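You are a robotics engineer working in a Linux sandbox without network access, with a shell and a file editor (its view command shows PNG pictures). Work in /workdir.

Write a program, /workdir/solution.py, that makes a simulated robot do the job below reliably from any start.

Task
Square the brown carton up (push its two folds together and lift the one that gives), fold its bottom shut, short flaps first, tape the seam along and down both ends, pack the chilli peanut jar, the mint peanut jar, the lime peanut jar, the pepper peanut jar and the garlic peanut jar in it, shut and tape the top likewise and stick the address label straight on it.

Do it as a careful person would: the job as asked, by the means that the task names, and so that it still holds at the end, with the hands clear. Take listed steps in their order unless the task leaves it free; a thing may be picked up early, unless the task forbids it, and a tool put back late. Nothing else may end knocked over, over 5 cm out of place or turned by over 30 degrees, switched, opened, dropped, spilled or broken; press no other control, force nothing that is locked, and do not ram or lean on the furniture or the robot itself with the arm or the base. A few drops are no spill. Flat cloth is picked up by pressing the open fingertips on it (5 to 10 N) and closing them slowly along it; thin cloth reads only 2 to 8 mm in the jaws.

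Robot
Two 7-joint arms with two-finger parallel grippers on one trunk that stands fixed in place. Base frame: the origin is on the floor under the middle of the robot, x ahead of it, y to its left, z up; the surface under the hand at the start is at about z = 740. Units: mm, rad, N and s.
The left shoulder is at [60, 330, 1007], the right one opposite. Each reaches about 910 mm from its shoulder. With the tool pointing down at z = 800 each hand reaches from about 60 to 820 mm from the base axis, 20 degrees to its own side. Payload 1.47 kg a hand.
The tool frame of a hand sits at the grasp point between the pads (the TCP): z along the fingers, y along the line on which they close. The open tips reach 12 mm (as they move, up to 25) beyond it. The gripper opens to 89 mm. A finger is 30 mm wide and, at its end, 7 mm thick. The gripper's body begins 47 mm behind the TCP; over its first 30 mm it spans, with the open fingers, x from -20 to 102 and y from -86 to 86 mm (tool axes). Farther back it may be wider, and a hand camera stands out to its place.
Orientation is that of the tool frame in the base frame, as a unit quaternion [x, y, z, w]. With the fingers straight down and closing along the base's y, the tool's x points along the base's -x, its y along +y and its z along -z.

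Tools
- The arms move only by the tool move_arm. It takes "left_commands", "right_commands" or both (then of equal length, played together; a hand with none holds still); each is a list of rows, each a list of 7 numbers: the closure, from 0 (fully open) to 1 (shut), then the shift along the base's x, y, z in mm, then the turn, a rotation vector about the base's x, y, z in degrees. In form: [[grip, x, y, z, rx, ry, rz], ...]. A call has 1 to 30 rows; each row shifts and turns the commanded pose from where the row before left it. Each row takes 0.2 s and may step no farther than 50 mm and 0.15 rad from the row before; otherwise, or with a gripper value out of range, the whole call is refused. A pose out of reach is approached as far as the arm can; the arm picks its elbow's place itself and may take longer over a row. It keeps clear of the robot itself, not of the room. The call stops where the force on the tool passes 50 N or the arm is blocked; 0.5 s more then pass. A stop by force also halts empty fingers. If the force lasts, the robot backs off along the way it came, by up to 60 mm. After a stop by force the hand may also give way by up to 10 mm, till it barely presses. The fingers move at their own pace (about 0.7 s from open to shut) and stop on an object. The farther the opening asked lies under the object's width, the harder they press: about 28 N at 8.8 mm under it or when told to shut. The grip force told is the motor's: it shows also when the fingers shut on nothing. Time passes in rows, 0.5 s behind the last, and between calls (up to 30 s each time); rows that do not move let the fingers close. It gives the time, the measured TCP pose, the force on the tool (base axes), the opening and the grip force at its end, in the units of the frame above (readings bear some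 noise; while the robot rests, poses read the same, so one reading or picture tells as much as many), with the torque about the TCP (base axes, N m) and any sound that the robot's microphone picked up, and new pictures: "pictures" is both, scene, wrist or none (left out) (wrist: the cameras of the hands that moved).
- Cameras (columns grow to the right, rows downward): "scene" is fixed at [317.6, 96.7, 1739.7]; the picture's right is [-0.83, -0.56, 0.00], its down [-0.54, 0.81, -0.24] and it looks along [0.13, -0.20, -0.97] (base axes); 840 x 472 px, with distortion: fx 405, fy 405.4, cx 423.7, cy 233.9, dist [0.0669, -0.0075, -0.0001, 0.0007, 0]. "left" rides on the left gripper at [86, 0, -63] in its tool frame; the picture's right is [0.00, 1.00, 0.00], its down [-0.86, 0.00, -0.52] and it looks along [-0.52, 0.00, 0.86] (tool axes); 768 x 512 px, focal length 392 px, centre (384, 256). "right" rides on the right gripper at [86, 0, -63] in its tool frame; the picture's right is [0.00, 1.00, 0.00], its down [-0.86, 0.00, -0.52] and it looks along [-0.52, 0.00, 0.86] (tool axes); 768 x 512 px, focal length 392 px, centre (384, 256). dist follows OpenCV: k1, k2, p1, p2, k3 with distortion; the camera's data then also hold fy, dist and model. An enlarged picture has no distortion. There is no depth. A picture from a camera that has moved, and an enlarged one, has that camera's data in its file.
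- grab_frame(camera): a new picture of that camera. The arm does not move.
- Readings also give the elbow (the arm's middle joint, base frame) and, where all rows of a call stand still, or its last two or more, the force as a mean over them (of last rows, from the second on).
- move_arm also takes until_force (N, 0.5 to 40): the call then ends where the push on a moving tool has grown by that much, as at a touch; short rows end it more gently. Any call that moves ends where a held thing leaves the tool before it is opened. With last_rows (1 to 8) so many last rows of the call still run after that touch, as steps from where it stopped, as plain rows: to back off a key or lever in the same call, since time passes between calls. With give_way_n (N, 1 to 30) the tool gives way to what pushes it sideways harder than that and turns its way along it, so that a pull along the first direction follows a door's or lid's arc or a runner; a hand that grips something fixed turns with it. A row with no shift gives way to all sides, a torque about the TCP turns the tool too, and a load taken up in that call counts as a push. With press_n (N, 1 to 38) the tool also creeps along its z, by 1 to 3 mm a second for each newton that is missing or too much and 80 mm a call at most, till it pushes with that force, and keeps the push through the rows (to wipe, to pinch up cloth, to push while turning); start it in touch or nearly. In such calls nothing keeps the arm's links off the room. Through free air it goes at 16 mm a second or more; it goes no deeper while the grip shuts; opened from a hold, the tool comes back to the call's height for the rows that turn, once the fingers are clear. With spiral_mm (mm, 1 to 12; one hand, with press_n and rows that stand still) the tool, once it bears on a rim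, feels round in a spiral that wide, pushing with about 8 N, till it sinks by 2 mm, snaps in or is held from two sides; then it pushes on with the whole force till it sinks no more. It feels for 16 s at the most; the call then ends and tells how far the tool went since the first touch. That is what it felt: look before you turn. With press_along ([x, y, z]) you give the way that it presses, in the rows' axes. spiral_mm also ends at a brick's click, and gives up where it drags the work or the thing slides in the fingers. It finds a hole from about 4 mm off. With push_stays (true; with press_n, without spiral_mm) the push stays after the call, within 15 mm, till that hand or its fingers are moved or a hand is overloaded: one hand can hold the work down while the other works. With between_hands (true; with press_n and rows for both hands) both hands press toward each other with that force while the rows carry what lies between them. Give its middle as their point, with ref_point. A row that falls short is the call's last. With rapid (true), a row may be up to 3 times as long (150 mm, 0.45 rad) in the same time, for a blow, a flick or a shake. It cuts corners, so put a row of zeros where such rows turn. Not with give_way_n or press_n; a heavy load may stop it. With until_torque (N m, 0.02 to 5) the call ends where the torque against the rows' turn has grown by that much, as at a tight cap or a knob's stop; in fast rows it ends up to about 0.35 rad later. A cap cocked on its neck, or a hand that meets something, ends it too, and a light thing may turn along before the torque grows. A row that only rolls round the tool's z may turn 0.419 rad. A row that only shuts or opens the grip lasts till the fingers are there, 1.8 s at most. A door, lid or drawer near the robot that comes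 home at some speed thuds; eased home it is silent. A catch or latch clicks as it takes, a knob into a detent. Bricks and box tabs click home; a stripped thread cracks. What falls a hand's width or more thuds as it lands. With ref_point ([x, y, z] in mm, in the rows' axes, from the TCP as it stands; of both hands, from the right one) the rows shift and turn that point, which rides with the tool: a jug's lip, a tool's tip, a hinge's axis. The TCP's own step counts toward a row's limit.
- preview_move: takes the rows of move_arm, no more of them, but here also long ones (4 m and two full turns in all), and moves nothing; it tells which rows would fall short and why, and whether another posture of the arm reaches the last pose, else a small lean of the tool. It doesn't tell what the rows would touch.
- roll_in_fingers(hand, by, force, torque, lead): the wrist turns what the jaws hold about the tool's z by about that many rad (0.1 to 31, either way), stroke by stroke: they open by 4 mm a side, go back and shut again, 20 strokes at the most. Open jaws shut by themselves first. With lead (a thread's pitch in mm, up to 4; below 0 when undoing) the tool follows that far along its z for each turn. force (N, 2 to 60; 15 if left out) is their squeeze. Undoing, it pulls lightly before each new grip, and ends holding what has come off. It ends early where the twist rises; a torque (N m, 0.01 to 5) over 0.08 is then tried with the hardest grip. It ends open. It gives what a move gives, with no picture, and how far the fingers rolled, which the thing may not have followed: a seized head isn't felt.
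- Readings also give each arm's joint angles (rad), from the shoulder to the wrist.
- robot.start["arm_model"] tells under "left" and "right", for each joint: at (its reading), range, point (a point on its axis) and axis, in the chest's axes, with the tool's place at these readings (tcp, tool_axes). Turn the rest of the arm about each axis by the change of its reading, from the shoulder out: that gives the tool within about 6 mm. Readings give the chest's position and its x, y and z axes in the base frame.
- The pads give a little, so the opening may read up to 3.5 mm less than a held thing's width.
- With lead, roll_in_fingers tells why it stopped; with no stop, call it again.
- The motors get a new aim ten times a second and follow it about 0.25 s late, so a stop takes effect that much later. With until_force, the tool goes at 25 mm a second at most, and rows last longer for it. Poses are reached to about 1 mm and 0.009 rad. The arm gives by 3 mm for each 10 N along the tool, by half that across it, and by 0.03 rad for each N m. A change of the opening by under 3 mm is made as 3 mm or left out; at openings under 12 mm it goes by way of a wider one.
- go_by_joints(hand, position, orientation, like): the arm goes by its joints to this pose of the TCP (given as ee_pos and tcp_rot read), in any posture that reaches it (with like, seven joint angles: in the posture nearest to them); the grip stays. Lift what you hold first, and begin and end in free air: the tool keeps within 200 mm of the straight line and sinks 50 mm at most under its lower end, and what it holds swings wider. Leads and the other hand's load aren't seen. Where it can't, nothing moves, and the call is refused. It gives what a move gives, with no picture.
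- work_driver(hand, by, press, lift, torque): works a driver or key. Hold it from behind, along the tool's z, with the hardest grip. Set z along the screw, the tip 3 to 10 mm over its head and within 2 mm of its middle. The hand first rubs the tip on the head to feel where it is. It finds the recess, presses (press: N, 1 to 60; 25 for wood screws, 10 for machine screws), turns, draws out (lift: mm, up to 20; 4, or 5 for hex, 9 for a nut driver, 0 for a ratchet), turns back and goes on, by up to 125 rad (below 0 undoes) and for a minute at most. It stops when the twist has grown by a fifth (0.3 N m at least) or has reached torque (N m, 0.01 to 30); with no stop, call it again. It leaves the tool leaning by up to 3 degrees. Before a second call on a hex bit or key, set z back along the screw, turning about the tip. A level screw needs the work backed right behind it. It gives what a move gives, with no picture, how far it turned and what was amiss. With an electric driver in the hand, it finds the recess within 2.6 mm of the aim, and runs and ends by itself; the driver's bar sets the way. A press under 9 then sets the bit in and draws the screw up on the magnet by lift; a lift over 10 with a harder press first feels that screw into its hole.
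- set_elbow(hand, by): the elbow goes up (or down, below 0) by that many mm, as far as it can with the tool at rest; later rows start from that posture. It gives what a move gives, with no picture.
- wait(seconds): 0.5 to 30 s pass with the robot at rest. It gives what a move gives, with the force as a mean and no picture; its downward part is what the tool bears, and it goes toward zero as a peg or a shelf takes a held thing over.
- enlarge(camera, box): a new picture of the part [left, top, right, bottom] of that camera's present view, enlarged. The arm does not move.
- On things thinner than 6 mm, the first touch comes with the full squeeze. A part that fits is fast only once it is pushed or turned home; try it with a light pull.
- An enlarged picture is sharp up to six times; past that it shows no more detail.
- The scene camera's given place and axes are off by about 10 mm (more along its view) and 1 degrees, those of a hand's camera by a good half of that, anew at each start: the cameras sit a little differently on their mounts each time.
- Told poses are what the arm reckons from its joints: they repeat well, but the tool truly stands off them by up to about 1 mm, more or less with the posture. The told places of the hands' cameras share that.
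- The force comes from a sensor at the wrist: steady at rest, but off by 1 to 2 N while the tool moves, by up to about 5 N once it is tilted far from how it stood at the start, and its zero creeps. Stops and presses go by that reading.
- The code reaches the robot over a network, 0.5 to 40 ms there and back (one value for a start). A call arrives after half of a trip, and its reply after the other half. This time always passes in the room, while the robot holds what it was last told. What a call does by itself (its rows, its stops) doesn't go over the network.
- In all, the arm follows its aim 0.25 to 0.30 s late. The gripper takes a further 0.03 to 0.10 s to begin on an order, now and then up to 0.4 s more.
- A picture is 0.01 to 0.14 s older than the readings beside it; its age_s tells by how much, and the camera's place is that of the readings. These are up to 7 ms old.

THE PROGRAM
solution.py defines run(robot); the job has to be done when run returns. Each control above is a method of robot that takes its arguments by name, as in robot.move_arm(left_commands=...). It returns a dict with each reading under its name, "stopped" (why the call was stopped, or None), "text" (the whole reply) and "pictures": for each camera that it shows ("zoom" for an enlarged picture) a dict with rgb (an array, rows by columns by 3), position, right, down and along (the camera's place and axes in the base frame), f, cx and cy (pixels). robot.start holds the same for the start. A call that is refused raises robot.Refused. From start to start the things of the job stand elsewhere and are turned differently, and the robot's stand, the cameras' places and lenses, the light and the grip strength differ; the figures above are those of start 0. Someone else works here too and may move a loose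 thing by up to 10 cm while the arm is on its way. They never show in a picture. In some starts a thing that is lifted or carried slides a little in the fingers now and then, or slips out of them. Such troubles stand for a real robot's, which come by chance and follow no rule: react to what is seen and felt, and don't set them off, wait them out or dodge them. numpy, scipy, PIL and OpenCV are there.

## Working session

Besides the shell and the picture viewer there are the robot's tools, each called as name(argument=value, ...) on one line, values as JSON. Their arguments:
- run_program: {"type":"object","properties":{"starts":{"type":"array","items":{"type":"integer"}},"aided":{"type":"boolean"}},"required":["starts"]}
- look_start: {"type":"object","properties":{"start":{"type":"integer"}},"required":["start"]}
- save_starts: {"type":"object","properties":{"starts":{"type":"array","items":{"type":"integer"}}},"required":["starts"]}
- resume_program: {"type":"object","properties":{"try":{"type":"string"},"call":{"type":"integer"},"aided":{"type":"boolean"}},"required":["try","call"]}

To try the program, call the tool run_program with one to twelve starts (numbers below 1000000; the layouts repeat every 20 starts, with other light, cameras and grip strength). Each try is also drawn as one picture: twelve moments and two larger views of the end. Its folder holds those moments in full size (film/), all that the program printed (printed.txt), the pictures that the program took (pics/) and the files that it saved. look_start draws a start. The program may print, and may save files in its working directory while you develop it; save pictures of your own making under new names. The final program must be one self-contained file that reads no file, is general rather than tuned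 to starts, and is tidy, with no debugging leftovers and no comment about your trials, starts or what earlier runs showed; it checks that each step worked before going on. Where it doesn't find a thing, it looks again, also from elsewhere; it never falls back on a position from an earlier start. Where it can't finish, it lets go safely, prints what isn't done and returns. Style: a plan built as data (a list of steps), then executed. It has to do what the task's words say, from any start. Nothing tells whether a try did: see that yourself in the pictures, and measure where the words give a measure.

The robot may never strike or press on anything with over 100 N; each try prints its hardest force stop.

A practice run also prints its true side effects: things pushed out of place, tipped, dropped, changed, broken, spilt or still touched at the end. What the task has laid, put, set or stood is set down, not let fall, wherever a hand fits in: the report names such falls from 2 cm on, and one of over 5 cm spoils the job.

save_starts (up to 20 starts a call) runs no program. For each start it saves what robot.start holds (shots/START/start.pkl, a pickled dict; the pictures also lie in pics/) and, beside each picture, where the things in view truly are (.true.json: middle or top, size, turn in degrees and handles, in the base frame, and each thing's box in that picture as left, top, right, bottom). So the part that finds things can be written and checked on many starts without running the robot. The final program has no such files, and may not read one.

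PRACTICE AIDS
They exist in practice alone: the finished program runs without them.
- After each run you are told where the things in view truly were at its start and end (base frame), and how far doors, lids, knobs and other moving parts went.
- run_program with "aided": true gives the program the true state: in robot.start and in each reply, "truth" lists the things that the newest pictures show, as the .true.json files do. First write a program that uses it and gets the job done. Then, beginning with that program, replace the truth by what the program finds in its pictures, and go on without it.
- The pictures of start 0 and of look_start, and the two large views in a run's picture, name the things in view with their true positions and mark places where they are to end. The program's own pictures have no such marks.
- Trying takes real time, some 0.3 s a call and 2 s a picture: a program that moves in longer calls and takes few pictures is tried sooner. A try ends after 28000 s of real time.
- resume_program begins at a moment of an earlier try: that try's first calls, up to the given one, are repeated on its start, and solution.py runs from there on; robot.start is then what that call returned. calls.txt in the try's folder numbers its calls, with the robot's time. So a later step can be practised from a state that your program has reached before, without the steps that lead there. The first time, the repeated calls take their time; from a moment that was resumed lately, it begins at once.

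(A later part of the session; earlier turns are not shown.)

```bash
cd /workdir; cat my/p2_a.py
```

```text
# ---------------------------------------------------------------- the carton

TABLE, TABLE_EDGE = 740.0, 295.0
LONG, SHORT = 117.0, 96.5      # from the carton's middle to the hinges of its short and long flaps
FLAP = 97.0
BOTTOM_UP, UPRIGHT = TABLE + 193.5, TABLE + 98.0   # height of the upper hinges
FOLD_A, FOLD_C = 115.0, -305.0  # the outer folds of the flat carton, from the middle of its lower long wall
WORK = Frame((510, -148, 0), -42)   # where both hands and the tape gun can get at the carton
PACK = Frame((435, -140, 0), -70)   # where the left hand reaches both it and the jars

POSTURES = {
    'left looking': (0.15, -0.4, 0.3, 2.08, 0.12, 1.45, -2.55),
    'right looking': (0.4, -0.25, 0.1, 1.92, 0.02, 1.56, -2.55),
    'lift fold': (0.54, 0.27, 0.2, 1.77, -0.21, 1.21, 0.49),
    'push fold': (0.17, -0.19, -0.3, 2.35, -0.4, 0.91, 1.13),
    'left at flap': (0.2, 0.3, 0.7, 1.6, 0.2, 1.2, -1.5),
    'right at flap': (0.05, 0.0, 0.1, 1.9, 0.08, 1.2, -0.7),
    'right folding': (0.04, 0.17, 0.12, 1.8, 0.08, 1.1, 2.4),
    'left at end': (0.7, -0.28, 0.3, 2.4, -1.4, 0.6, -0.5),
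    'left at lying end': (0.4, 0.0, 0.5, 2.4, -2.3, 0.5, 0.0),
    'right at lying end': (-0.3, 0.3, 0.0, 2.1, 0.6, 1.2, -1.3),
    'right at end': (-0.3, 0.75, 0.11, 1.43, 0.8, 1.53, -1.58),
    'over jars': (0.15, -0.1, 0.45, 1.92, 0.05, 1.3, 0.58),
    'with label': (0.55, 0.45, 0.2, 2.2, 0.8, -0.75, 1.2),
    'at feeder': (0.4, 0.45, 0.0, 1.55, 0.4, 0.9, 2.0),
    'over label': (0.2, 0.05, 0.05, 1.9, 0.0, 1.2, 0.95),
    'over gun': (-0.3, -0.3, -0.25, 2.45, 0.2, 0.65, 2.4),
}

FLAT_CARTON = Shape('flat carton', [('brown', box((-146, 146), (-306, 114), (1, 8)))], 20)
GUN = Shape('tape gun', [('red', box((-57.5, 69), (-10, 10), (-13, 13.5))), ('red', drum(130, 27, 37, (26,)))], 14)
LABEL = Shape('address label', [('white', box((-57.5, 57.5), (-46, 46), (0,)))], 12)
LIDS = {name: Disc(name + ' jar', colour, 23.3, 76) for name, colour in
        dict(chilli='red', mint='green', lime='yellow', pepper='grey', garlic='purple').items()}
SURVEY = [  # for each hand: its place, its turn about the vertical and its lean
    (((390, 160, 1080), 5, 0), ((400, -150, 1080), -5, 8)),
    (((480, 180, 1060), 15, 25), ((520, -260, 1040), -15, -5)),
    (((560, 60, 1060), 50, 5), ((560, -380, 1060), -45, 22)),
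    (((620, 130, 1040), 95, 28), ((600, -330, 1050), -70, 0)),
    (((620, 110, 1060), 140, 5), ((620, -400, 1060), -120, 22)),
]


def standing(carton, top):
    """The squared carton, from the table up to a height over its upper hinges."""
    return Shape('carton', [('brown', box((-LONG - 2, LONG + 2), (-SHORT - 2, SHORT + 2), (TABLE - carton.origin[2], top), 5))], 20)


def survey(job):
    """Looks over the table from several sides, which calibrates the cameras, and finds the things."""
    arms, shots = job.arms, []
    stations = [{h: Pose(V(*p), rz(yaw) @ ry(lean) @ DOWN, JAWS) for h, (p, yaw, lean) in zip(HANDS, pair)} for pair in SURVEY]
    for h in HANDS:
        arms.swing(h, stations[0][h], POSTURES[h + ' looking'])
    for poses in stations:
        arms.go(**{h: [pose] for h, pose in poses.items()}, rest=2, pictures='wrist')
        shots.append(arms.reply['pictures'])
    views = {}
    for h in HANDS:
        job.mounts[h] = calibrate([shot[h] for shot in shots], Pose(arms.place(h), arms.axes(h), JAWS))
        views[h] = [View(shot[h], job.mounts[h]) for shot in shots]

    def spot(shape, hand, middle, reach, swing):
        frame, fit = shape.locate(views[hand][:4], Frame(middle, 0), reach, swing)
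        return frame if fit > 0.3 else job.find(shape, Frame(middle, 0), hand, reach=reach, swing=swing)

    job.carton = spot(FLAT_CARTON, 'right', (480, -140, TABLE), 100, 40)
    job.gun = spot(GUN, 'right', (410, -540, TABLE + 29), 90, 30)
    job.label = spot(LABEL, 'left', (690, 100, TABLE + 75), 80, 40)
    job.jars = {name: spot(lid, 'left', (460, 130, TABLE + 10), 160, 0) for name, lid in LIDS.items()}


def open_carton(job):
    """Pushes the two folds together, lifts the one that gives and bends the tube past square, so that it stays open."""
    arms, flat = job.arms, job.carton

    def pusher(y, z, lean, edge=-15):
        return flat.hand((0, y, z), rx(lean - 90) @ ACROSS, part=(edge, 0, tips(0)))

    def lifter(y, z, lean=12):
        return flat.hand((0, y, z), rx(lean) @ AHEAD, part=(0, 6.5, tips(0)))

    def fold_c(angle):
        return FOLD_C + min(135, 220 * (1 - cos(angle)))

    def push(angle, squeeze):
        return pusher(fold_c(angle) - 1 + squeeze, np.interp(angle, [10, 60, 90], [3, 7, 14]),
                      np.interp(angle, [35, 60, 90], [72, 88, 120]))

    def lift(angle, squeeze):
        arm = 230 - squeeze
        return lifter(fold_c(angle) + 193 + arm * cos(angle), 3 + arm * sin(angle) - np.interp(angle, [0, 50, 70], [9, 7, 8]),
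                      np.interp(angle, [50, 90], [12, 2]))

    def top(angle, dz):
        return pusher(fold_c(90) + 135 + 230 * cos(angle), 5 + 230 * sin(angle) + dz, 122, 15)

    def over_folds(frame):
        nonlocal flat
        flat = frame
        return dict(left=[lifter(FOLD_A + 12, 105)], right=[pusher(FOLD_C - 12, 105, 72)])

    arms.go(left=[arms.aim['left'].opened(0)], right=[arms.aim['right'].opened(0)])
    arms.swing('left', lifter(FOLD_A + 14, 220), POSTURES['lift fold'])
    arms.swing('right', pusher(FOLD_C - 14, 220, 72), POSTURES['push fold'])
    flat = job.close_in(FLAT_CARTON, flat, over_folds)
    arms.go(left=[lifter(FOLD_A + 12, 20)], right=[pusher(FOLD_C - 12, 20, 72)], step=20)
    arms.tare(*HANDS)
    arms.go(left=[lifter(FOLD_A + 12, 2.5)], right=[pusher(FOLD_C - 12, 3, 72)], step=8)
    squeeze = 7
    for _ in range(4):
        arms.go(left=[lift(2, squeeze)], right=[push(2, squeeze)], step=4, rest=2)
        missing = 18 - arms.force('left') @ flat.R[:, 1]
        show(arms, 'squeeze %.1f' % squeeze, K=flat)
        if abs(missing) < 2:
            break
        squeeze += np.clip(0.5 * missing, -4, 4)
    along = squeeze
    for angle in range(10, 91, 10):
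        squeeze = np.interp(angle, [10, 40], [squeeze, 3])
        arms.go(left=[lift(angle - 5, along), lift(angle, along)], right=[push(angle - 5, squeeze), push(angle, squeeze)],
                step=10, rest=1)
        wanted = np.interp(angle, [10, 30, 50, 70], [10, 5, 5, 6])
        along += 0.5 * (wanted - arms.force('left') @ flat.R @ V(0, cos(angle), sin(angle)))
    show(arms, 'along %.1f' % along, K=flat)

    aside = arms.aim['right'].shifted(flat.R @ V(0, -25, 15))
    arms.move('right', aside, aside.shifted(flat.R @ V(0, -25, 245)), top(90, 25), top(90, 12))
    arms.tare('right')
    if not arms.move('right', top(90, -12), step=4, until_force=3) and not DRY:
        raise Failed('the carton did not rise')
    dz = arms.place('right')[2] - top(90, 0).p[2] - 3
    if DRY: dz = -3  #dev
    arms.move('right', top(90, dz), rest=1)
    aside = arms.aim['left'].shifted(flat.R @ V(0, 30, 15))
    arms.move('left', aside, aside.shifted(flat.R @ V(0, 60, 0)))
    for angle in (100, 110, 120, 127, 115, 100, 91):
        arms.move('right', top(angle, dz), step=10, rest=1)
        dz += 0.25 * (arms.force('right')[2] - 5)
    job.carton = flat.shifted(0, fold_c(90) + 95, LONG + 1)


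Clasp = namedtuple('Clasp', 'droop left right')    # how far the hands point down, and where their cameras face


def clasp(hand, middle, roll, half, style):
    """A shut fingertip against one of two opposite walls; the walls face along the frame's y."""
    s, R = 1 if hand == 'left' else -1, getattr(style, hand)
    return middle.hand((0, s * half, 0), ry(roll) @ rx(s * (style.droop - 90)) @ R, part=(0, s * 6.5 * -R[1, 1], tips(0)))


def both_clasp(stations, half, style):
    return {h: [clasp(h, middle, roll, half, style) for middle, roll in stations] for h in HANDS}


def squeeze_walls(arms, middle, roll, half, style, force=7):
    """Closes both hands on two walls; returns the half distance at which they press with the force given."""
    for _ in range(6):
        arms.go(**both_clasp([(middle, roll)], half, style), step=4, rest=2)
        missing = force - (arms.force('left') - arms.force('right')) @ middle.R[:, 1] / 2
        show(arms, 'half %.1f' % half, K=middle)
        if abs(missing) < 1.2 or DRY:
            return half
        half -= np.clip(0.5 * missing, -3, 3)
    raise Failed('the carton is not between the hands')


def stand_carton(job):
    """Takes the lying tube between both hands and stands it with its bottom flaps up."""
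    arms, middle, style = job.arms, job.carton, Clasp(35, AHEAD, AHEAD)
    arms.move('left', clasp('left', middle.shifted(0, 0, 60), -40, 130, style), clasp('left', middle, -40, 110, style))
    arms.tare('left')
    arms.move('left', clasp('left', middle, -40, 97, style), step=4)
    above = arms.aim['right'].shifted(30 * UP)
    arms.move('right', above, above.shifted(middle.R @ V(0, -200, 0)),
              clasp('right', middle.shifted(0, 0, 100), -40, 140, style), clasp('right', middle, -40, 112, style))
    arms.tare('right')
    half = squeeze_walls(arms, middle, -40, 94, style)
    high = middle.shifted(0, 0, 80)
    there = Frame((490, -170, high.origin[2]), -18)
    down = there.at_height(TABLE + 148)
    arms.go(**both_clasp([(high, -40), (high.toward(there, 0.5), 5), (there, 50)], half, style), step=15, turn=4.5)
    arms.go(**both_clasp([(down, 50)], half, style), step=8, rest=1)
    show(arms, 'down', K=down)
    arms.go(**both_clasp([(down, 50)], 120, style), step=8)
    arms.go(**both_clasp([(down.shifted(0, 0, 40), 10), (down.shifted(0, 0, 190), -10)], 150, style))
    job.carton = there.at_height(BOTTOM_UP)


def carry_carton(job, place):
    """Pinches both short flaps, which squares the carton, and takes it to the place given."""
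    arms, shape = job.arms, standing(job.carton, FLAP)
    goal = place.at_height(job.carton.origin[2])

    def pinch(*stations):
        return {h: [frame.hand((u, 0, height), R, opening, part=(0, 0, 0)) for frame, height, opening in stations]
                for h, u, R in (('left', -LONG, rx(-22) @ ACROSS), ('right', LONG, rx(8) @ rz(180) @ ACROSS))}

    for h, (pose,) in pinch((job.carton, 190, 0)).items():
        arms.swing(h, pose, POSTURES[h + ' at flap'])
    for _ in range(3):
        carton = job.close_in(shape, job.carton, lambda frame: pinch((frame, 170, 56)))
        arms.go(**pinch((carton, 130, 56), (carton, 76, 56)), step=20)
        arms.go(**pinch((carton, 76, 0)))
        show(arms, 'pinched', K=carton)
        if all(arms.opening(h) > 1.5 for h in HANDS) or DRY:
            arms.go(**pinch(*[(carton.toward(goal, t), 82, 0) for t in np.linspace(0, 1, 5)], (goal, 76, 0)), step=10, turn=3, rest=1)
            carton = goal
        show(arms, 'drawn', K=goal)
        arms.go(**pinch((carton, 76, 30)))
        arms.go(**pinch((carton, 130, 30), (carton, 170, 56)), rest=1)
        job.carton = job.find(shape, carton, *HANDS)
        if np.linalg.norm(job.carton.origin - goal.origin) < 14 and abs(job.carton.yaw - goal.yaw) < 6:
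            return
    raise Failed('the carton is not at its place')


def on_flap(carton, hinge, inward, R, angle, radius, gap=0, shift=(0, 0, 0), opening=0):
    """The fingertips' end face on a flap that is folded in by the angle given, its middle that far from the hinge."""
    inward = V(*inward)
    along, normal = inward * sin(angle) + UP * cos(angle), UP * sin(angle) - inward * cos(angle)
    corner = min((R @ V(i * 15, j * 6.5, 0) for i in (1, -1) for j in (1, -1)), key=lambda p: p @ (normal - 0.05 * inward))
    face = unit(np.cross(np.cross(along, normal), R[:, 2]))
    face *= np.sign(face @ (inward + UP))
    p = V(*hinge) + along * (radius + corner @ (face - along)) + normal * (2 + gap - corner @ normal) + V(*shift)
    return carton.hand(p, R, opening)


HOLD_U = -62


def fold_flaps(job):
    """Folds the short flaps, then the long ones. The left hand stays across the seam."""
    arms, carton = job.arms, job.carton

    def far_short(angle, gap=0, up=0, opening=0):
        R = rx(np.interp(angle, [52, 66, 85], [0, 14, 25])) @ ACROSS
        return on_flap(carton, (LONG, -14, 0), (-1, 0, 0), R, angle, 60, gap, (-0.76 * opening, 0, up), opening)

    def near_short(angle, gap=0, up=0):
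        return on_flap(carton, (-LONG, 4, 0), (1, 0, 0), rx(-16) @ ry(-27) @ ACROSS, angle, 62, gap, (0, 0, up))

    def left_long(angle, gap=0, up=0, slide=0):
        R = rx(-35 * (1 - slide)) @ ry(-15 * slide) @ ACROSS
        return on_flap(carton, (HOLD_U - 10 * (1 - slide), SHORT, 3), (0, -1, 0), R, angle, 64, gap, (0, -32.5 * slide, up))

    def right_long(angle, gap=0, up=0):
        return on_flap(carton, (45, -SHORT, 3), (0, 1, 0), rx(25) @ ry(10) @ ACROSS, angle, 66, gap, (0, 0, up))

    arms.swing('right', far_short(0, 18, 100), POSTURES['right folding'])
    arms.go(left=[near_short(0, 18, 65)], right=[far_short(0, 18, 65)])
    arms.go(left=[near_short(0, 15)], right=[far_short(0, 15)], step=20)
    arms.tare(*HANDS)
    for angles in (range(5, 46, 5), range(50, 91, 5)):
        arms.go(left=[near_short(a) for a in angles], right=[far_short(a) for a in angles], step=8, turn=4, rest=1)
        show(arms, 'short', K=carton)
    arms.go(left=[near_short(96)], right=[far_short(90, 2)] + [far_short(90, 3, 0, w) for w in range(12, 73, 10)]
            + [far_short(90, -3, 0, 72)], rest=1)
    show(arms, 'spread', K=carton)

    here = arms.aim['left']
    arms.move('left', here.shifted(carton.R @ V(-25, 10, 50)), here.shifted(carton.R @ V(-25, 40, 115)),
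              left_long(0, 20, 60), left_long(0, 12))
    arms.move('left', *[left_long(a) for a in range(10, 81, 10)], step=8, rest=1)
    show(arms, 'left long', K=carton)
    here = arms.aim['right']
    arms.go(left=[left_long(80), left_long(80), left_long(90, -7)],
            right=[here.shifted(carton.R @ V(0, -20, 45)), here.shifted(carton.R @ V(0, -50, 130)),
                   right_long(0, 25, 60), right_long(0, 12)])
    arms.move('right', *[right_long(a) for a in range(10, 91, 10)], step=8, rest=1)
    show(arms, 'right long', K=carton)
    arms.go(left=[left_long(90, 1, slide=t) for t in (0, 0.25, 0.5, 0.75, 1)] + [left_long(90, -7, slide=1)],
            right=[right_long(90, -5)], turn=5, rest=2)
    arms.press('left', -UP, 18)
    show(arms, 'held', K=carton)
    arms.move('right', right_long(90, 30), right_long(90, 30).shifted(carton.R @ V(30, -110, 110)))
    show(arms, 'right off', K=carton)
```

```bash
cd /workdir; cat my/p1_eyes.py my/p3_plan.py
```

```text
# ---------------------------------------------------------------- seeing

# Each colour as margins that are all positive for it; from log red/green, log blue/green and log brightness.
COLOURS = {
    'brown': lambda r, b, light: [(r - b - 0.27) / 0.15, (r + 0.05) / 0.1, (0.7 - r) / 0.1],
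    'orange': lambda r, b, light: [(r - b - 0.85) / 0.15, (r - 0.2) / 0.1, (-0.35 - b) / 0.15],
    'red': lambda r, b, light: [(r - 0.45) / 0.15, (b + 0.38) / 0.12, (0.3 - b) / 0.15],
    'green': lambda r, b, light: [(-0.42 - r - b) / 0.15, (-0.1 - r) / 0.1, (-0.1 - b) / 0.1],
    'yellow': lambda r, b, light: [(-0.85 - b) / 0.25, (0.36 - r) / 0.07],
    'purple': lambda r, b, light: [(r - 0.22) / 0.12, (b - 0.3) / 0.15],
    'dark': lambda r, b, light: [(-0.4 - light) / 0.3, (0.2 - np.hypot(r, b)) / 0.08],
    'grey': lambda r, b, light: [(0.25 - light) / 0.2, (0.24 - np.hypot(r, b)) / 0.08],
    'white': lambda r, b, light: [(light - 0.05) / 0.2, (0.22 - np.hypot(r, b)) / 0.08],
}


class View:
    """A picture of a hand's camera, with the camera's place corrected by its offset on the mount."""

    def __init__(self, picture, mount):
        axes = np.stack([picture[k] for k in ('right', 'down', 'along')], 1)
        self.rgb, self.f, self.middle = picture['rgb'], picture['f'], V(picture['cx'], picture['cy']) - 0.5
        self.place = picture['position'] + axes @ mount[:3]
        self.axes = axes @ Rotation.from_rotvec(mount[3:], degrees=True).as_matrix()
        self.logs, self.maps = np.log(cv2.GaussianBlur(self.rgb.astype(np.float32), (0, 0), 0.8) + 6), {}

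    def rays(self, pixels):
        rays = np.c_[(pixels - self.middle) / self.f, np.ones(len(pixels))] @ self.axes.T
        return rays / np.linalg.norm(rays, axis=1, keepdims=True)

    def pixels(self, points):
        """Where the points appear that lie ahead of the camera."""
        seen = (points - self.place) @ self.axes
        seen = seen[seen[:, 2] > 20]
        return self.middle + self.f * seen[:, :2] / seen[:, 2:]

    def plan(self, image, corner, size):
        """A level square of an image as seen from above, a pixel for each mm."""
        lens = V((self.f, 0, self.middle[0]), (0, self.f, self.middle[1]), (0, 0, 1))
        warp = lens @ self.axes.T @ np.c_[np.eye(3, 2), corner - self.place]
        return cv2.warpPerspective(image, warp, (size, size), flags=cv2.WARP_INVERSE_MAP | cv2.INTER_LINEAR,
                                   borderMode=cv2.BORDER_REPLICATE)

    def trace(self, image, guess, reach):
        """The level line near a frame's x axis along which an image is brightest, as a frame, and the mean there."""
        line = np.linspace(-100, 100, 60)[:, None] * V(1, 0, 0)

        def mean(frame):
            return map_coordinates(image, self.pixels(frame.origin + line @ frame.R.T).T[::-1], order=1).mean()

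        best = max((Frame(guess.point(0, v, 0), guess.yaw + yaw) for v in np.arange(-reach, reach, 0.5)
                    for yaw in np.arange(-7, 7, 0.25)), key=mean)
        return best, mean(best)

    def likeness(self, colour):
        """For each pixel: 1 where it has the colour, -1 where it has not."""
        if colour not in self.maps:
            r, g, b = self.logs.transpose(2, 0, 1)
            like = np.clip(np.min(COLOURS[colour](r - g, b - g, g - np.median(g)), 0), -1, 1)
            if colour == 'dark':    # leave out thin lines, and the fingers, which reach in from the lower edge
                like = cv2.morphologyEx(like, cv2.MORPH_OPEN, np.ones((7, 7)))
                blobs = cv2.connectedComponents((like > 0).astype(np.uint8))[1]
                like[np.isin(blobs, blobs[-1]) & (blobs > 0)] = -1
            self.maps[colour] = like
        return self.maps[colour]

    def sums(self, colour, blur):
        """The likeness summed along the rows; with a blur, only its steps count."""
        if (colour, blur) not in self.maps:
            like = self.likeness(colour)
            steps = like - cv2.GaussianBlur(like, (0, 0), blur) if blur else like
            self.maps[colour, blur] = np.pad(np.cumsum(steps, 1), ((0, 0), (1, 0)))
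        return self.maps[colour, blur]

    def cover(self, points, colour, blur=0):
        """The likeness summed over the outline of a convex body, and the outline's area in the picture."""
        pixels, (rows, columns) = self.pixels(points), self.rgb.shape[:2]
        if len(pixels) < 3:
            return np.zeros(2)
        hull = pixels[cv2.convexHull(pixels.astype(np.float32), returnPoints=False)[:, 0]]
        hull = np.roll(hull, -hull[:, 1].argmin(), 0)
        top, lowest = hull[0, 1], hull[:, 1].argmax()
        y = np.arange(max(0, round(top)), min(rows, round(hull[lowest, 1]) + 1))
        share = np.minimum(y + 0.5, hull[lowest, 1]) - np.maximum(y - 0.5, top)
        sums, ends = self.sums(colour, blur), []
        for side in (hull[:lowest + 1], np.vstack([hull[:1], hull[:lowest - 1:-1]])):
            x = np.clip(np.interp(y, side[:, 1], side[:, 0]) + 0.5, 0, columns - 1e-3)
            k = x.astype(int)
            ends.append(np.stack([sums[y, k] + (x - k) * (sums[y, k + 1] - sums[y, k]), x]))
        return (ends[0] - ends[1]) @ share


CAMERA, CAMERA_TILT = V(86, 0, -63), 31                # in the tool's axes
OPEN_TIPS = V((15, -49.4, 12.2), (15, 49.4, 12.2))     # the edges of the open fingertips that face the camera


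def fingertips(pictures):
    """Where the open fingertips appear: the fingers are what stays dark in all pictures."""
    grey = np.max([p['rgb'].mean(2) for p in pictures], 0)
    blobs = cv2.connectedComponents((grey < 1.6 * np.percentile(grey[-100:], 10)).astype(np.uint8))[1]
    found = []
    for side in np.split(blobs[-1], 2):
        rows, columns = np.nonzero(blobs == np.bincount(side[side > 0]).argmax())
        top = np.sort(rows)[10]
        found.append((columns[rows == top + 1].mean(), top - 0.5))
    return V(*found)


def calibrate(pictures, hand):
    """A camera's offset on its mount (mm, degrees), from pictures of which the last was taken at the pose given.

    With the right offset the rays to matched features meet, and the fingertips appear where they are.
    """
    sift = cv2.SIFT_create(1500, contrastThreshold=0.02)
    features = [sift.detectAndCompute(cv2.cvtColor(p['rgb'], cv2.COLOR_RGB2GRAY), None) for p in pictures]
    pairs = []
    for i, j in combinations(range(len(pictures)), 2):
        (spots, marks), (other_spots, other_marks) = features[i], features[j]
        matches = np.array([(spots[a.queryIdx].pt, other_spots[a.trainIdx].pt)
                            for a, b in cv2.BFMatcher().knnMatch(marks, other_marks, k=2)
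                            if a.distance < 0.7 * b.distance]).reshape(-1, 2, 2) - 0.25
        pairs.append((i, j, matches[np.linalg.norm(matches[:, 0] - matches[:, 1], axis=1) > 8]))
    seen_tips = fingertips(pictures)

    def misses(mount):
        views, found = [View(p, mount) for p in pictures], [mount / (6, 6, 6, 0.6, 0.6, 0.6) * 0.3]
        found.append(np.tile((views[-1].pixels(hand.p + OPEN_TIPS @ hand.R.T) - seen_tips).ravel(), 25) / 2)
        for i, j, matches in pairs:
            base = unit(views[j].place - views[i].place)
            a, b = views[i].rays(matches[:, 0]), views[j].rays(matches[:, 1])
            spread = np.hypot(np.linalg.norm(np.cross(base, a), axis=1), np.linalg.norm(np.cross(base, b), axis=1))
            found.append(views[i].f * np.cross(a, b) @ base / spread)
        return np.concatenate(found)

    mount = np.zeros(6)
    for scale in (30, 8, 2, 0.7):
        mount = least_squares(misses, mount, loss='cauchy', f_scale=scale, x_scale=(6, 6, 6, 0.6, 0.6, 0.6)).x
    print('   mount', np.round(mount, 2).tolist(), int((np.abs(misses(mount)) < 1).sum()), np.round(misses(mount)[6:10] * 2, 1))  #dev
    return mount


def box(x, y, z, n=2):
    """Points on the edges of a box."""
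    points = np.stack(np.meshgrid(*[np.linspace(*span, n) for span in (x, y)], z), -1).reshape(-1, 3)
    return points[np.isin(points[:, 0], x) | np.isin(points[:, 1], y)]


def drum(x, y, radius, z):
    return V(*[(x + radius * cos(a), y + radius * sin(a), h) for a in range(0, 360, 15) for h in z])


class Shape(namedtuple('Shape', 'name parts grain')):
    """A thing made of convex parts (colour, points); grain is the step of a search for it, in mm."""

    least_fit = 0.42

    def locate(self, views, guess, reach, swing):
        """Searches round a guess, by reach (mm) and swing (degrees). Returns the best frame and its fit, up to 1."""
        radius = max(np.hypot(*points.T[:2]).max() for _, points in self.parts)
        per_mm = np.degrees(1 / radius) if swing else 0

        def frame(x):
            return Frame(guess.origin + (x[0], x[1], 0), guess.yaw + x[2] * per_mm)

        def covers(x, blur):
            f = frame(x)
            return V(*[sum(view.cover(f.origin + points @ f.R.T, colour, blur) for view in views)
                       for colour, points in self.parts])

        def steps(span):
            return np.linspace(-span, span, 2 * int(np.ceil(span / self.grain)) + 1)

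        grid = product(steps(reach), steps(reach), steps(swing / per_mm if swing else 0))
        x = V(*max(grid, key=lambda x: covers(x, 50)[:, 0].sum()))
        for blur, size in ((20, self.grain / 2), (5, 1.5)):
            x = minimize(lambda x: -covers(x, blur)[:, 0].sum(), x, method='Nelder-Mead',
                         options=dict(initial_simplex=x + size * np.eye(4, 3), xatol=0.1, fatol=np.inf)).x
        likeness, area = covers(x, 0).T
        return frame(x), (likeness / (area + 50)).min()


class Disc(namedtuple('Disc', 'name colour radius height')):
    """A thing known by its round, level top."""

    least_fit = 0.55

    def locate(self, views, guess, reach, swing):
        """Searches a plan view for a ring of edges round the colour. Returns the best frame and its fit, up to 1."""
        y, x = np.mgrid[-30:31, -30:31]
        ring = np.exp(-(np.hypot(x, y) - self.radius) ** 2 / 1.5)
        ring = ring * np.exp(2j * np.arctan2(y, x)) / ring.sum()
        inside = np.hypot(x, y) < self.radius - 3
        corner, size = guess.origin + (-reach - 30, -reach - 30, self.height), int(2 * reach + 61)
        fits = []
        for view in views:
            plan = view.plan(view.logs, corner, size)
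            slope = cv2.Sobel(plan, -1, 1, 0) + 1j * cv2.Sobel(plan, -1, 0, 1)
            edges = (slope ** 2).sum(2) / ((np.abs(slope) ** 2).sum(2) + 0.15)
            roundness = cv2.filter2D(edges.real, -1, ring.real) + cv2.filter2D(edges.imag, -1, ring.imag)
            colour = cv2.filter2D(view.plan(view.likeness(self.colour), corner, size), -1, inside / inside.sum())
            fits.append(roundness * np.clip(colour + 0.4, 0, 1))
        fit = np.mean(np.sort(fits, 0)[-2:], 0)[30:-30, 30:-30]
        row, column = np.unravel_index(fit.argmax(), fit.shape)
        return Frame(guess.origin + (column - reach, row - reach, 0), guess.yaw), fit.max()


def nodded(pose, target):
    """The pose, turned about the line on which the fingers close so that its camera looks toward the target."""
    x, _, z = (target - pose.p) @ pose.R - CAMERA
    return pose._replace(R=pose.R @ ry(np.clip(np.degrees(np.arctan2(x, z)) + CAMERA_TILT, -40, 40)))


class Job:
    """The robot, and what is known of the things."""

    def __init__(self, robot):
        self.robot, self.arms = robot, Arms(robot)
        self.mounts, self.jars = {}, {}
        self.carton = self.gun = self.gun_home = self.label = None
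        self.skew = 0    # how the left hand is turned against the label

    def look(self, *hands):
        return [View(self.robot.grab_frame(camera=h)['pictures'][h], self.mounts[h]) for h in hands]

    def find(self, shape, guess, *hands, reach=110, swing=20):
        """Looks for a thing round where it was last; if it is not seen, looks again from other places."""
        home = {h: self.arms.aim[h] for h in hands}
        for shift in (None, (0, 0, 70), (-50, 0, 120), (50, 0, 120)):
            if shift:
                self.arms.go(**{h: [nodded(pose.shifted(V(*shift)), guess.origin)] for h, pose in home.items()}, rest=1)
            frame, fit = shape.locate(self.look(*hands), guess, reach, swing)
            if fit > shape.least_fit:
                return frame
        raise Failed('the %s is not to be seen' % shape.name)

    def close_in(self, shape, frame, ways, eyes=None, **search):
        """Takes the hands up to a thing, until it is still seen where they went. ways(frame) gives their poses."""
        for _ in range(5):
            track = ways(frame)
            self.arms.go(**track, step=30, rest=1)
            self.arms.tare(*track)
            aimed, frame = frame, self.find(shape, frame, *(eyes or track), **search)
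            if np.linalg.norm(frame.origin - aimed.origin) < 7 and abs(frame.yaw - aimed.yaw) < 4:
                return frame
        raise Failed('the %s does not stay in one place' % shape.name)
# ---------------------------------------------------------------- the plan

Step = namedtuple('Step', 'goal action arguments tries', defaults=((), 1))


def shut_and_tape(side, leg):
    """The steps that shut one side; the tape reaches down each end by the leg."""
    return [Step('square the carton for shutting its ' + side, carry_carton, (WORK,)),
            Step('fold its %s shut' % side, fold_flaps),
            Step('take the tape gun', take_gun, tries=3),
            Step('tape its ' + side, tape_seam, (leg,)),
            Step('put the tape gun back', put_gun_back)]


PLAN = [
    Step('find the things', survey),
    Step('open the flat carton', open_carton),
    Step('stand it bottom up', stand_carton),
    *shut_and_tape('bottom', 50),
    Step('turn it over', turn_over),
    Step('draw it near the jars', carry_carton, (PACK,)),
    Step('make room for packing', clear_for_packing),
    *[Step('pack the %s peanut jar' % name, pack_jar, (name,), tries=3) for name in SLOTS],
    *shut_and_tape('top', 38),
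    Step('peel the address label off its feeder', take_label, tries=3),
    Step('stick it on the carton', stick_label),
    Step('rub it down', rub_label),
]


def perform(job, step):
    for left in range(step.tries, 0, -1):
        try:
            return step.action(job, *step.arguments)
        except Missed as trouble:
            if left == 1:
                raise
            print('Trying again: %s.' % trouble)


def let_go(job):
    """Sets down what the hands hold, opens them and lifts them clear."""
    arms = job.arms

    def set_down():
        if arms.holds['right'] == GUN.name:
            arms.rise('right', job.carton.origin[2] + 230)
            return put_gun_back(job)
        busy = [h for h in HANDS if arms.holds[h]]
        if busy:
            arms.go(**{h: [arms.aim[h].shifted((TABLE + 30 - arms.aim[h].p[2]) * UP)] for h in busy}, step=5, until_force=4)

    def open_fingers():
        for h in HANDS:
            arms.release(h, arms.opening(h) + 12)

    def lift():
        arms.go(**{h: [arms.aim[h].shifted(V(0, s * 15, 0)), arms.aim[h].shifted(V(0, s * 15, 120))]
                   for h, s in zip(HANDS, (1, -1))}, step=10, until_force=8)

    for action in (set_down, open_fingers, lift):
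        with suppress(Failed, job.robot.Refused):
            action()


def run(robot):
    job = Job(robot)
    for k, step in enumerate(PLAN):
        try:
            perform(job, step)
        except (Failed, robot.Refused) as trouble:
            print('Stopped: %s.' % trouble)
            let_go(job)
            print('Not done: %s.' % '; '.join(later.goal for later in PLAN[k:]))
            return
    print('The carton is packed, taped and labelled.')
```

```bash
cd /workdir; cat my/p2_b.py my/p2_c.py
```

```text
# ---------------------------------------------------------------- the tape gun
# The gun's own axes, from its handle: x toward the head, y toward the roll, z up as it lies.

GUN_GRIP, GUN_LEAN = V(45, 0, 1), -33     # the TCP on the handle, and the hand's lean about the line on which it closes
GUN_HANDLE = 22.0                         # its width
TO_ROLLER, ROLLER_RADIUS = V(191.5, -33.5, 0), 12.0
ROLLER_END = Shape('roller', [('dark', drum(0, 0, ROLLER_RADIUS, (26,)) @ rx(90).T)], 6)
END_WALL, LID = 118.6, 5.0                # the outer faces, from the carton's middle and from its upper hinges
FAR, TOP, NEAR = (1, 0), (0, 1), (-1, 0)  # the outward normals (u, z) of the three faces that take tape


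def roller_at(carton, u, z, tilt, push=(0, 0), longer=0, lean=GUN_LEAN):
    """The pose that has the roller at u, z over the seam while the carton bears on it with the force given.

    With a positive tilt the gun's head points toward the far end.
    """
    gun = np.stack([V(sin(tilt), 0, -cos(tilt)), V(cos(tilt), 0, sin(tilt)), V(0, -1, 0)], 1)
    lever = gun @ (TO_ROLLER + V(longer, 0, 0))
    force, soft = V(push[0], 0, push[1]), unit(np.cross(lever, V(0, 1, 0)))
    give = 1.5 * (force @ soft) * soft + 0.55 * force
    return Pose(carton.point(*(V(u, 0, z) - give - lever)), carton.R @ gun @ ry(lean) @ DOWN, 0)


def over_gun(gun, up, opening):
    return gun.hand(GUN_GRIP + up * UP, ry(GUN_LEAN) @ DOWN, opening, part=(0, 0, 0))


def gun_way(carton):
    """The stations at which the gun is turned from lying to upright."""
    return [Pose(V(500, -450, 1130), rz(90) @ ry(11) @ rx(-30) @ ry(-37) @ DOWN, 0), roller_at(carton, 150, 60, -30)]


def take_gun(job):
    """Takes the gun by its handle and turns it upright over the carton."""
    arms = job.arms
    arms.swing('right', over_gun(job.gun, 200, 0), POSTURES['over gun'])
    gun = job.gun = job.close_in(GUN, job.gun, lambda frame: dict(right=[over_gun(frame, 110, 54)]))
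    job.gun_home = job.gun_home or gun
    arms.move('right', over_gun(gun, 80, 54), over_gun(gun, 15, 54), step=25)
    arms.move('right', over_gun(gun, 0, 54), step=5)
    arms.grasp('right', GUN.name, GUN_HANDLE)
    arms.move('right', over_gun(gun, 60, 0), step=8, rest=2)
    show(arms, 'gun', ['right'])
    arms.move('right', over_gun(gun, 250, 0), *gun_way(job.carton), step=25, turn=5.5)


def find_seam(view, carton):
    """The carton's frame, set on the thin dark line between its long flaps."""
    grey = cv2.GaussianBlur(view.rgb.mean(2), (0, 0), 1.2)
    line = np.minimum(1 - grey / (cv2.morphologyEx(grey, cv2.MORPH_CLOSE, np.ones((15, 15))) + 1), 0.4)
    seam, darkness = view.trace(line, carton.shifted(0, 0, 3.5), 20)
    print('   seam', carton.local(seam.origin), seam.yaw - carton.yaw, round(darkness, 3))  #dev
    if darkness < 0.12:
        raise Failed('the long flaps do not meet in a seam')
    return seam.at_height(carton.origin[2])


class Roller:
    """Rolls the gun over the carton's faces, and corrects its aim by what it sees and feels."""

    def __init__(self, job):
        self.job, self.arms, self.carton = job, job.arms, job.carton
        self.longer, self.lean, self.proud = 0.0, GUN_LEAN - 4, {FAR: -2.0, TOP: 0.0, NEAR: 0.0}

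    def pose(self, face, at, force=0, gap=0, tilt=None):
        """The roller on a face, at a place u along the top or z down an end."""
        spot = V(at, LID) if face == TOP else V(face[0] * END_WALL, at)
        if tilt is None:
            tilt = {FAR: -37, TOP: np.interp(at, [-END_WALL, -80, 0], [28, 15, 0]), NEAR: 73}[face]
        middle = spot + (ROLLER_RADIUS + gap + self.proud[face]) * V(*face)
        return roller_at(self.carton, *middle, tilt, force * V(*face), self.longer, self.lean)

    def hop(self, *poses):
        self.arms.move('right', *poses, step=14, turn=5)
        self.arms.tare('right')

    def sight(self):
        """Shows the roller to the left camera, over the seam, and learns how the gun sits in the fingers."""
        u, gap = 5, 18
        aimed = self.carton.shifted(u, 0, LID + ROLLER_RADIUS + gap)
        self.hop(self.pose(TOP, 60, gap=40, tilt=-20), self.pose(TOP, u, gap=gap, tilt=-15))
        for _ in range(4):
            view, = self.job.look('left')
            seen, fit = ROLLER_END.locate([view], aimed, 36, 0)
            eye, end = aimed.local(view.place), aimed.local(seen.point(0, -26, 0))
            _, v, z = eye + (end - eye) * eye[0] / (eye[0] - end[0]) + V(0, 26, 0)
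            print('   roller', round(fit, 2), 'aside %.1f longer %.1f' % (v, -z))  #dev
            if DRY: return  #dev
            if fit < 0.4:
                break
            self.lean -= np.degrees(v / TO_ROLLER[0])
            self.longer -= z
            if abs(v) < 4:
                return
            self.hop(self.pose(TOP, u, gap=gap, tilt=-15))
        raise Failed('the roller is not to be seen over the seam')

    def press(self, face, at, force):
        """Rolls to a place, and returns once the roller presses there."""
        for _ in range(8):
            self.arms.move('right', self.pose(face, at, force), step=6, turn=3, rest=1)
            felt = (self.arms.force('right') @ self.carton.R)[::2] @ face
            print('[%d] at %.0f felt %.1f longer %.1f' % (self.arms.robot.n, at, felt, self.longer), V(*self.proud.values()), self.arms.force('right') @ self.carton.R, self.arms.opening('right'), 'left', self.arms.force('left') @ self.carton.R)  #dev
            if DRY: self.arms.heard += 'rip'; return  #dev
            excess = np.clip((felt - force) * (1.2 if face == FAR else 0.5), -3.5, 4)
            if face == TOP:
                self.longer += excess
            else:
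                self.proud[face] += excess
            if felt > 0.7 * force:
                return
        raise Failed('the roller does not meet the carton')

    def lay(self, face, *places, force=6.5):
        """Rolls from place to place. Returns whether tape was heard to unwind on each stretch, and not to break."""
        whole = True
        for at in places:
            self.arms.heard = ''
            self.press(face, at, force)
            whole &= 'rip' in self.arms.heard and 'snap' not in self.arms.heard
        return whole

    def cut(self, leg):
        """Tips the gun until its blade is heard to cut the tape at the near end."""
        self.arms.heard = ''
        for z in (-leg, -47):
            self.arms.move('right', self.pose(NEAR, z, 4, tilt=55), step=5, turn=2.5)
            for tilt in (47, 44, 41, 38):
                self.arms.move('right', self.pose(NEAR, z, 4, tilt=tilt), step=5, turn=2.5, rest=1)
                show(self.arms, f'cut {tilt}', ['right'], K=self.carton)
                if 'snap' in self.arms.heard or DRY:
                    self.arms.move('right', self.pose(NEAR, z, gap=35, tilt=tilt), step=8)
                    return True
        self.arms.move('right', self.pose(NEAR, -leg, gap=35, tilt=45), step=8)
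        return False


def brace(job):
    """Moves the left hand off the seam, and holds the carton down beside it."""
    arms, carton = job.arms, job.carton

    def finger(z):
        return carton.hand((-40, 66, z), rx(-42) @ ACROSS, part=(-15, 0, tips(0)))

    if np.linalg.norm(arms.aim['left'].p - finger(0).p) > 25:
        arms.move('left', arms.aim['left'].shifted(20 * UP), finger(25), finger(8), step=15)
        arms.tare('left')
        arms.move('left', finger(-5), step=4, rest=2)
    arms.press('left', -UP, 22)


def tape_seam(job, leg):
    """Runs one strip up the far end, along the seam and down the near end, and cuts it off."""
    job.arms.press('left', -UP, 22)
    job.carton = find_seam(*job.look('left'), job.carton)
    roller = Roller(job)
    pose, edge = roller.pose, END_WALL - 12
    for _ in range(3):
        roller.sight()
        roller.hop(pose(TOP, 60, gap=30, tilt=-20), pose(TOP, END_WALL + 26, gap=25, tilt=-30), pose(FAR, -leg - 6, gap=12))
        roller.press(FAR, -leg - 6, 6)
        whole = roller.lay(FAR, -25, -3, force=6)
        roller.hop(pose(FAR, -3, gap=5), pose(FAR, LID + 22, tilt=-30), pose(TOP, edge, gap=8))
        roller.press(TOP, edge, 4.5)
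        if not (whole & roller.lay(TOP, 80, 45)):
            continue
        brace(job)
        whole = roller.lay(TOP, 0, -45, -78, -edge)
        roller.hop(pose(TOP, -edge, gap=6), pose(TOP, -END_WALL - 18, gap=3, tilt=50), pose(NEAR, -4, gap=9))
        roller.press(NEAR, -4, 6.5)
        whole &= roller.lay(NEAR, -leg)
        whole &= roller.cut(leg)
        roller.hop(roller_at(job.carton, -170, 50, 25), roller_at(job.carton, 0, 60, 0))
        if whole:
            job.look('left')  #dev
            return
    raise Failed('the tape does not lie in one piece along the seam')


def put_gun_back(job):
    """Takes the left hand off the carton, and lays the gun where it was."""
    arms, gun, carton = job.arms, job.gun_home, job.carton
    here = arms.aim['left']
    arms.move('left', here.shifted(20 * UP), here.shifted(V(-60, 130, 130)))
    arms.move('right', *gun_way(carton)[::-1], over_gun(gun, 250, 0), over_gun(gun, 60, 0), step=25, turn=5.5)
    arms.move('right', over_gun(gun, 1, 0), step=8, rest=1)
    show(arms, 'gun down', ['right'])
    arms.release('right', 54)
    arms.move('right', over_gun(gun, 40, 54), over_gun(gun, 110, 54), step=25, rest=1)
    job.gun, job.gun_home = job.find(GUN, gun, 'right'), None
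    arms.move('right', over_gun(gun, 240, 0))
# ---------------------------------------------------------------- turning over, packing


def quarter_turn(job, middle, there, roll, extent, name):
    """Clasps the carton by its end walls, lifts it, rolls it by a quarter turn and sets it down."""
    arms, style = job.arms, Clasp(45, DOWN, AHEAD)
    shape = Shape('carton', [('brown', box(extent[0], (-LONG - 2, LONG + 2), V(0, extent[1]) + TABLE - middle.origin[2], 5))], 20)

    def above(frame):
        return both_clasp([(frame.shifted(0, 0, 130), roll + 10)], END_WALL + 40, style)

    for h, (pose,) in above(middle).items():
        arms.swing(h, pose, POSTURES[h + name])
    middle = job.close_in(shape, middle, above)
    arms.go(**both_clasp([(middle, roll)], END_WALL + 16, style), step=20)
    arms.tare(*HANDS)
    half = squeeze_walls(arms, middle, roll, END_WALL - 3, style)
    start, end = middle.at_height(TABLE + 178), there.at_height(TABLE + 178)
    arms.go(**both_clasp([(start, roll), (start.toward(end, 0.5), roll + 45), (end, roll + 90)], half, style), step=15, turn=4.5)
    arms.go(**both_clasp([(there.shifted(0, 0, 20), roll + 90)], half, style), step=15)
    arms.go(**both_clasp([(there, roll + 90)], half, style), step=5, rest=1)
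    show(arms, 'down', K=there)
    arms.go(**both_clasp([(there, roll + 90)], END_WALL + 6, style), step=5)
    arms.go(**both_clasp([(there.shifted(0, 0, 40), roll + 80)], END_WALL + 22, style), step=20)
    arms.go(**both_clasp([(there.at_height(TABLE + 230), roll + 70), (there.at_height(TABLE + 270), -30)], END_WALL + 40, style))


def turn_over(job):
    """Turns the carton onto its taped bottom, in two quarter turns about its long axis."""
    middle = Frame((*job.carton.origin[:2], TABLE + 130), job.carton.yaw + 90)
    lying = Frame((470, -218, TABLE + 97), 20)
    quarter_turn(job, middle, lying, -40, ((-SHORT - 2, SHORT + 2), 198), ' at end')
    quarter_turn(job, lying, lying.at_height(TABLE + 68), -55, ((-130, 68), 197), ' at lying end')
    job.carton = Frame((*lying.origin[:2], UPRIGHT), lying.yaw - 90)


JAR_RADIUS, JAR_HEIGHT, JAR_GRIP = 26.0, 76.0, 48.0     # the TCP holds a jar this far over its foot
FLOOR = TABLE + 8
# Each jar's place in the carton: u, v, where the hand's camera faces (all in the carton's axes) and the hand's lean.
SLOTS = {
    'chilli': (73, 3, 167, -18),
    'mint': (0, 3, 15, 12),
    'lime': (-62, 4, 0, -10),
    'pepper': (31, 60, -90, -18),
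    'garlic': (31, -49, 90, -11),
}
FACINGS = range(-195, 106, 15)     # where the left hand's camera can face


def upright_hand(p, facing, lean, opening):
    return Pose(V(*p), rz(facing + 180) @ ry(lean) @ DOWN, opening)


def hand_outline(opening):
    """Points on the fingers, the gripper's body and its camera, in the tool's axes."""
    y, z = opening / 2, tips(opening)
    boxes = [((-15, 15), (s * y, s * (y + 12)), (z - 45, z)) for s in (1, -1)]
    boxes += [((-12, 12), (s * y, s * (y + out)), (-70, front)) for out, front in ((18, -20), (31, -34), (45, -48)) for s in (1, -1)]
    boxes += [((-25, 25), (-52, 52), (-130, -47)), ((75, 110), (-20, 20), (-100, -58)), ((-55, -28), (-20, 20), (-120, -82))]
    return np.vstack([np.stack(np.meshgrid(*[np.linspace(a, b, 5) for a, b in box]), -1).reshape(-1, 3) for box in boxes])


def best_facing(job, name, jar, lean, wanted):
    """The way to face at a jar that keeps the hand clear of the other jars and the carton."""
    outline = hand_outline(70)

    def merit(facing):
        pose = upright_hand(jar.origin + JAR_GRIP * UP, facing, lean, 70)
        points = pose.p + outline @ pose.R.T
        gaps = [(np.abs(frame.local(points)) - size).max(1).min() - 5
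                for frame, size in ((job.carton, (LONG + 4, SHORT + 4, FLAP + 6)), (job.label.shifted(15, 0, -40), (75, 80, 42)))]
        for other, foot in job.jars.items():
            if other != name:
                d = points - foot.origin
                gaps.append(np.maximum(np.hypot(d[:, 0], d[:, 1]) - JAR_RADIUS, d[:, 2] - JAR_HEIGHT).min())
        return min(*gaps, 14) - 0.02 * abs(facing - wanted)

    print('   facing', name, wanted, max(FACINGS, key=merit), round(max(map(merit, FACINGS)), 1))  #dev
    return max(FACINGS, key=merit)


def clear_for_packing(job):
    job.arms.shift('right', V(0, -120, 30))


def pack_jar(job, name):
    """Takes a jar from above, stands it at its place in the carton and looks that it stands there."""
    arms, lid, (u, v, turn, lean) = job.arms, LIDS[name], SLOTS[name]
    over, facing = UPRIGHT + FLAP + 35, None

    def hand(p, z, opening):
        return upright_hand((*p[:2], z + JAR_GRIP), facing, lean, opening)

    def swing_over(p):
        arms.rise('left', over + JAR_GRIP)
        arms.swing('left', hand(p, over, 0), POSTURES['over jars'] + np.radians(facing) * np.eye(7)[6])

    def above(jar):
        nonlocal facing
        if jar.origin[0] < TABLE_EDGE:
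            raise Failed('the %s is not on the table' % lid.name)
        facing = best_facing(job, name, jar, lean, job.carton.yaw + turn)
        swing_over(jar.origin)
        return dict(left=[hand(jar.origin, jar.origin[2] + 90, 70)])

    job.jars[name] = job.close_in(lid, job.jars[name], above, swing=0)
    foot = job.jars[name].origin
    arms.move('left', hand(foot, foot[2] + 60, 70), hand(foot, foot[2], 70), step=12, rest=1)
    arms.grasp('left', lid.name, 2 * JAR_RADIUS)
    arms.move('left', hand(foot, foot[2] + 20, 0), step=8, rest=2)
    show(arms, 'lifted', ['left'])
    facing, slot = job.carton.yaw + turn, job.carton.at_height(FLOOR).point(u, v, 0)
    swing_over(slot)
    seen, fit = standing(job.carton, FLAP).locate(job.look('left'), job.carton, 110, 20)
    if fit > 0.7 and np.linalg.norm(seen.origin - job.carton.origin) > 12:
        job.carton = seen
        facing, slot = seen.yaw + turn, seen.at_height(FLOOR).point(u, v, 0)
    arms.move('left', hand(slot, over, 0), hand(slot, FLOOR + 30, 0), step=15, rest=1)
    arms.tare('left')
    if not arms.move('left', hand(slot, FLOOR - 8, 0), step=3, until_force=3) and not DRY:
        raise Failed('the %s does not meet the floor of the carton' % lid.name)
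    show(arms, 'touch', ['left'])
    arms.release('left', 60)
    arms.move('left', hand(slot, FLOOR + 60, 60), step=10)
    arms.move('left', hand(slot, over, 60), step=25, rest=1)
    job.find(lid, Frame(slot, 0), 'left', reach=24, swing=0)
    del job.jars[name]
```

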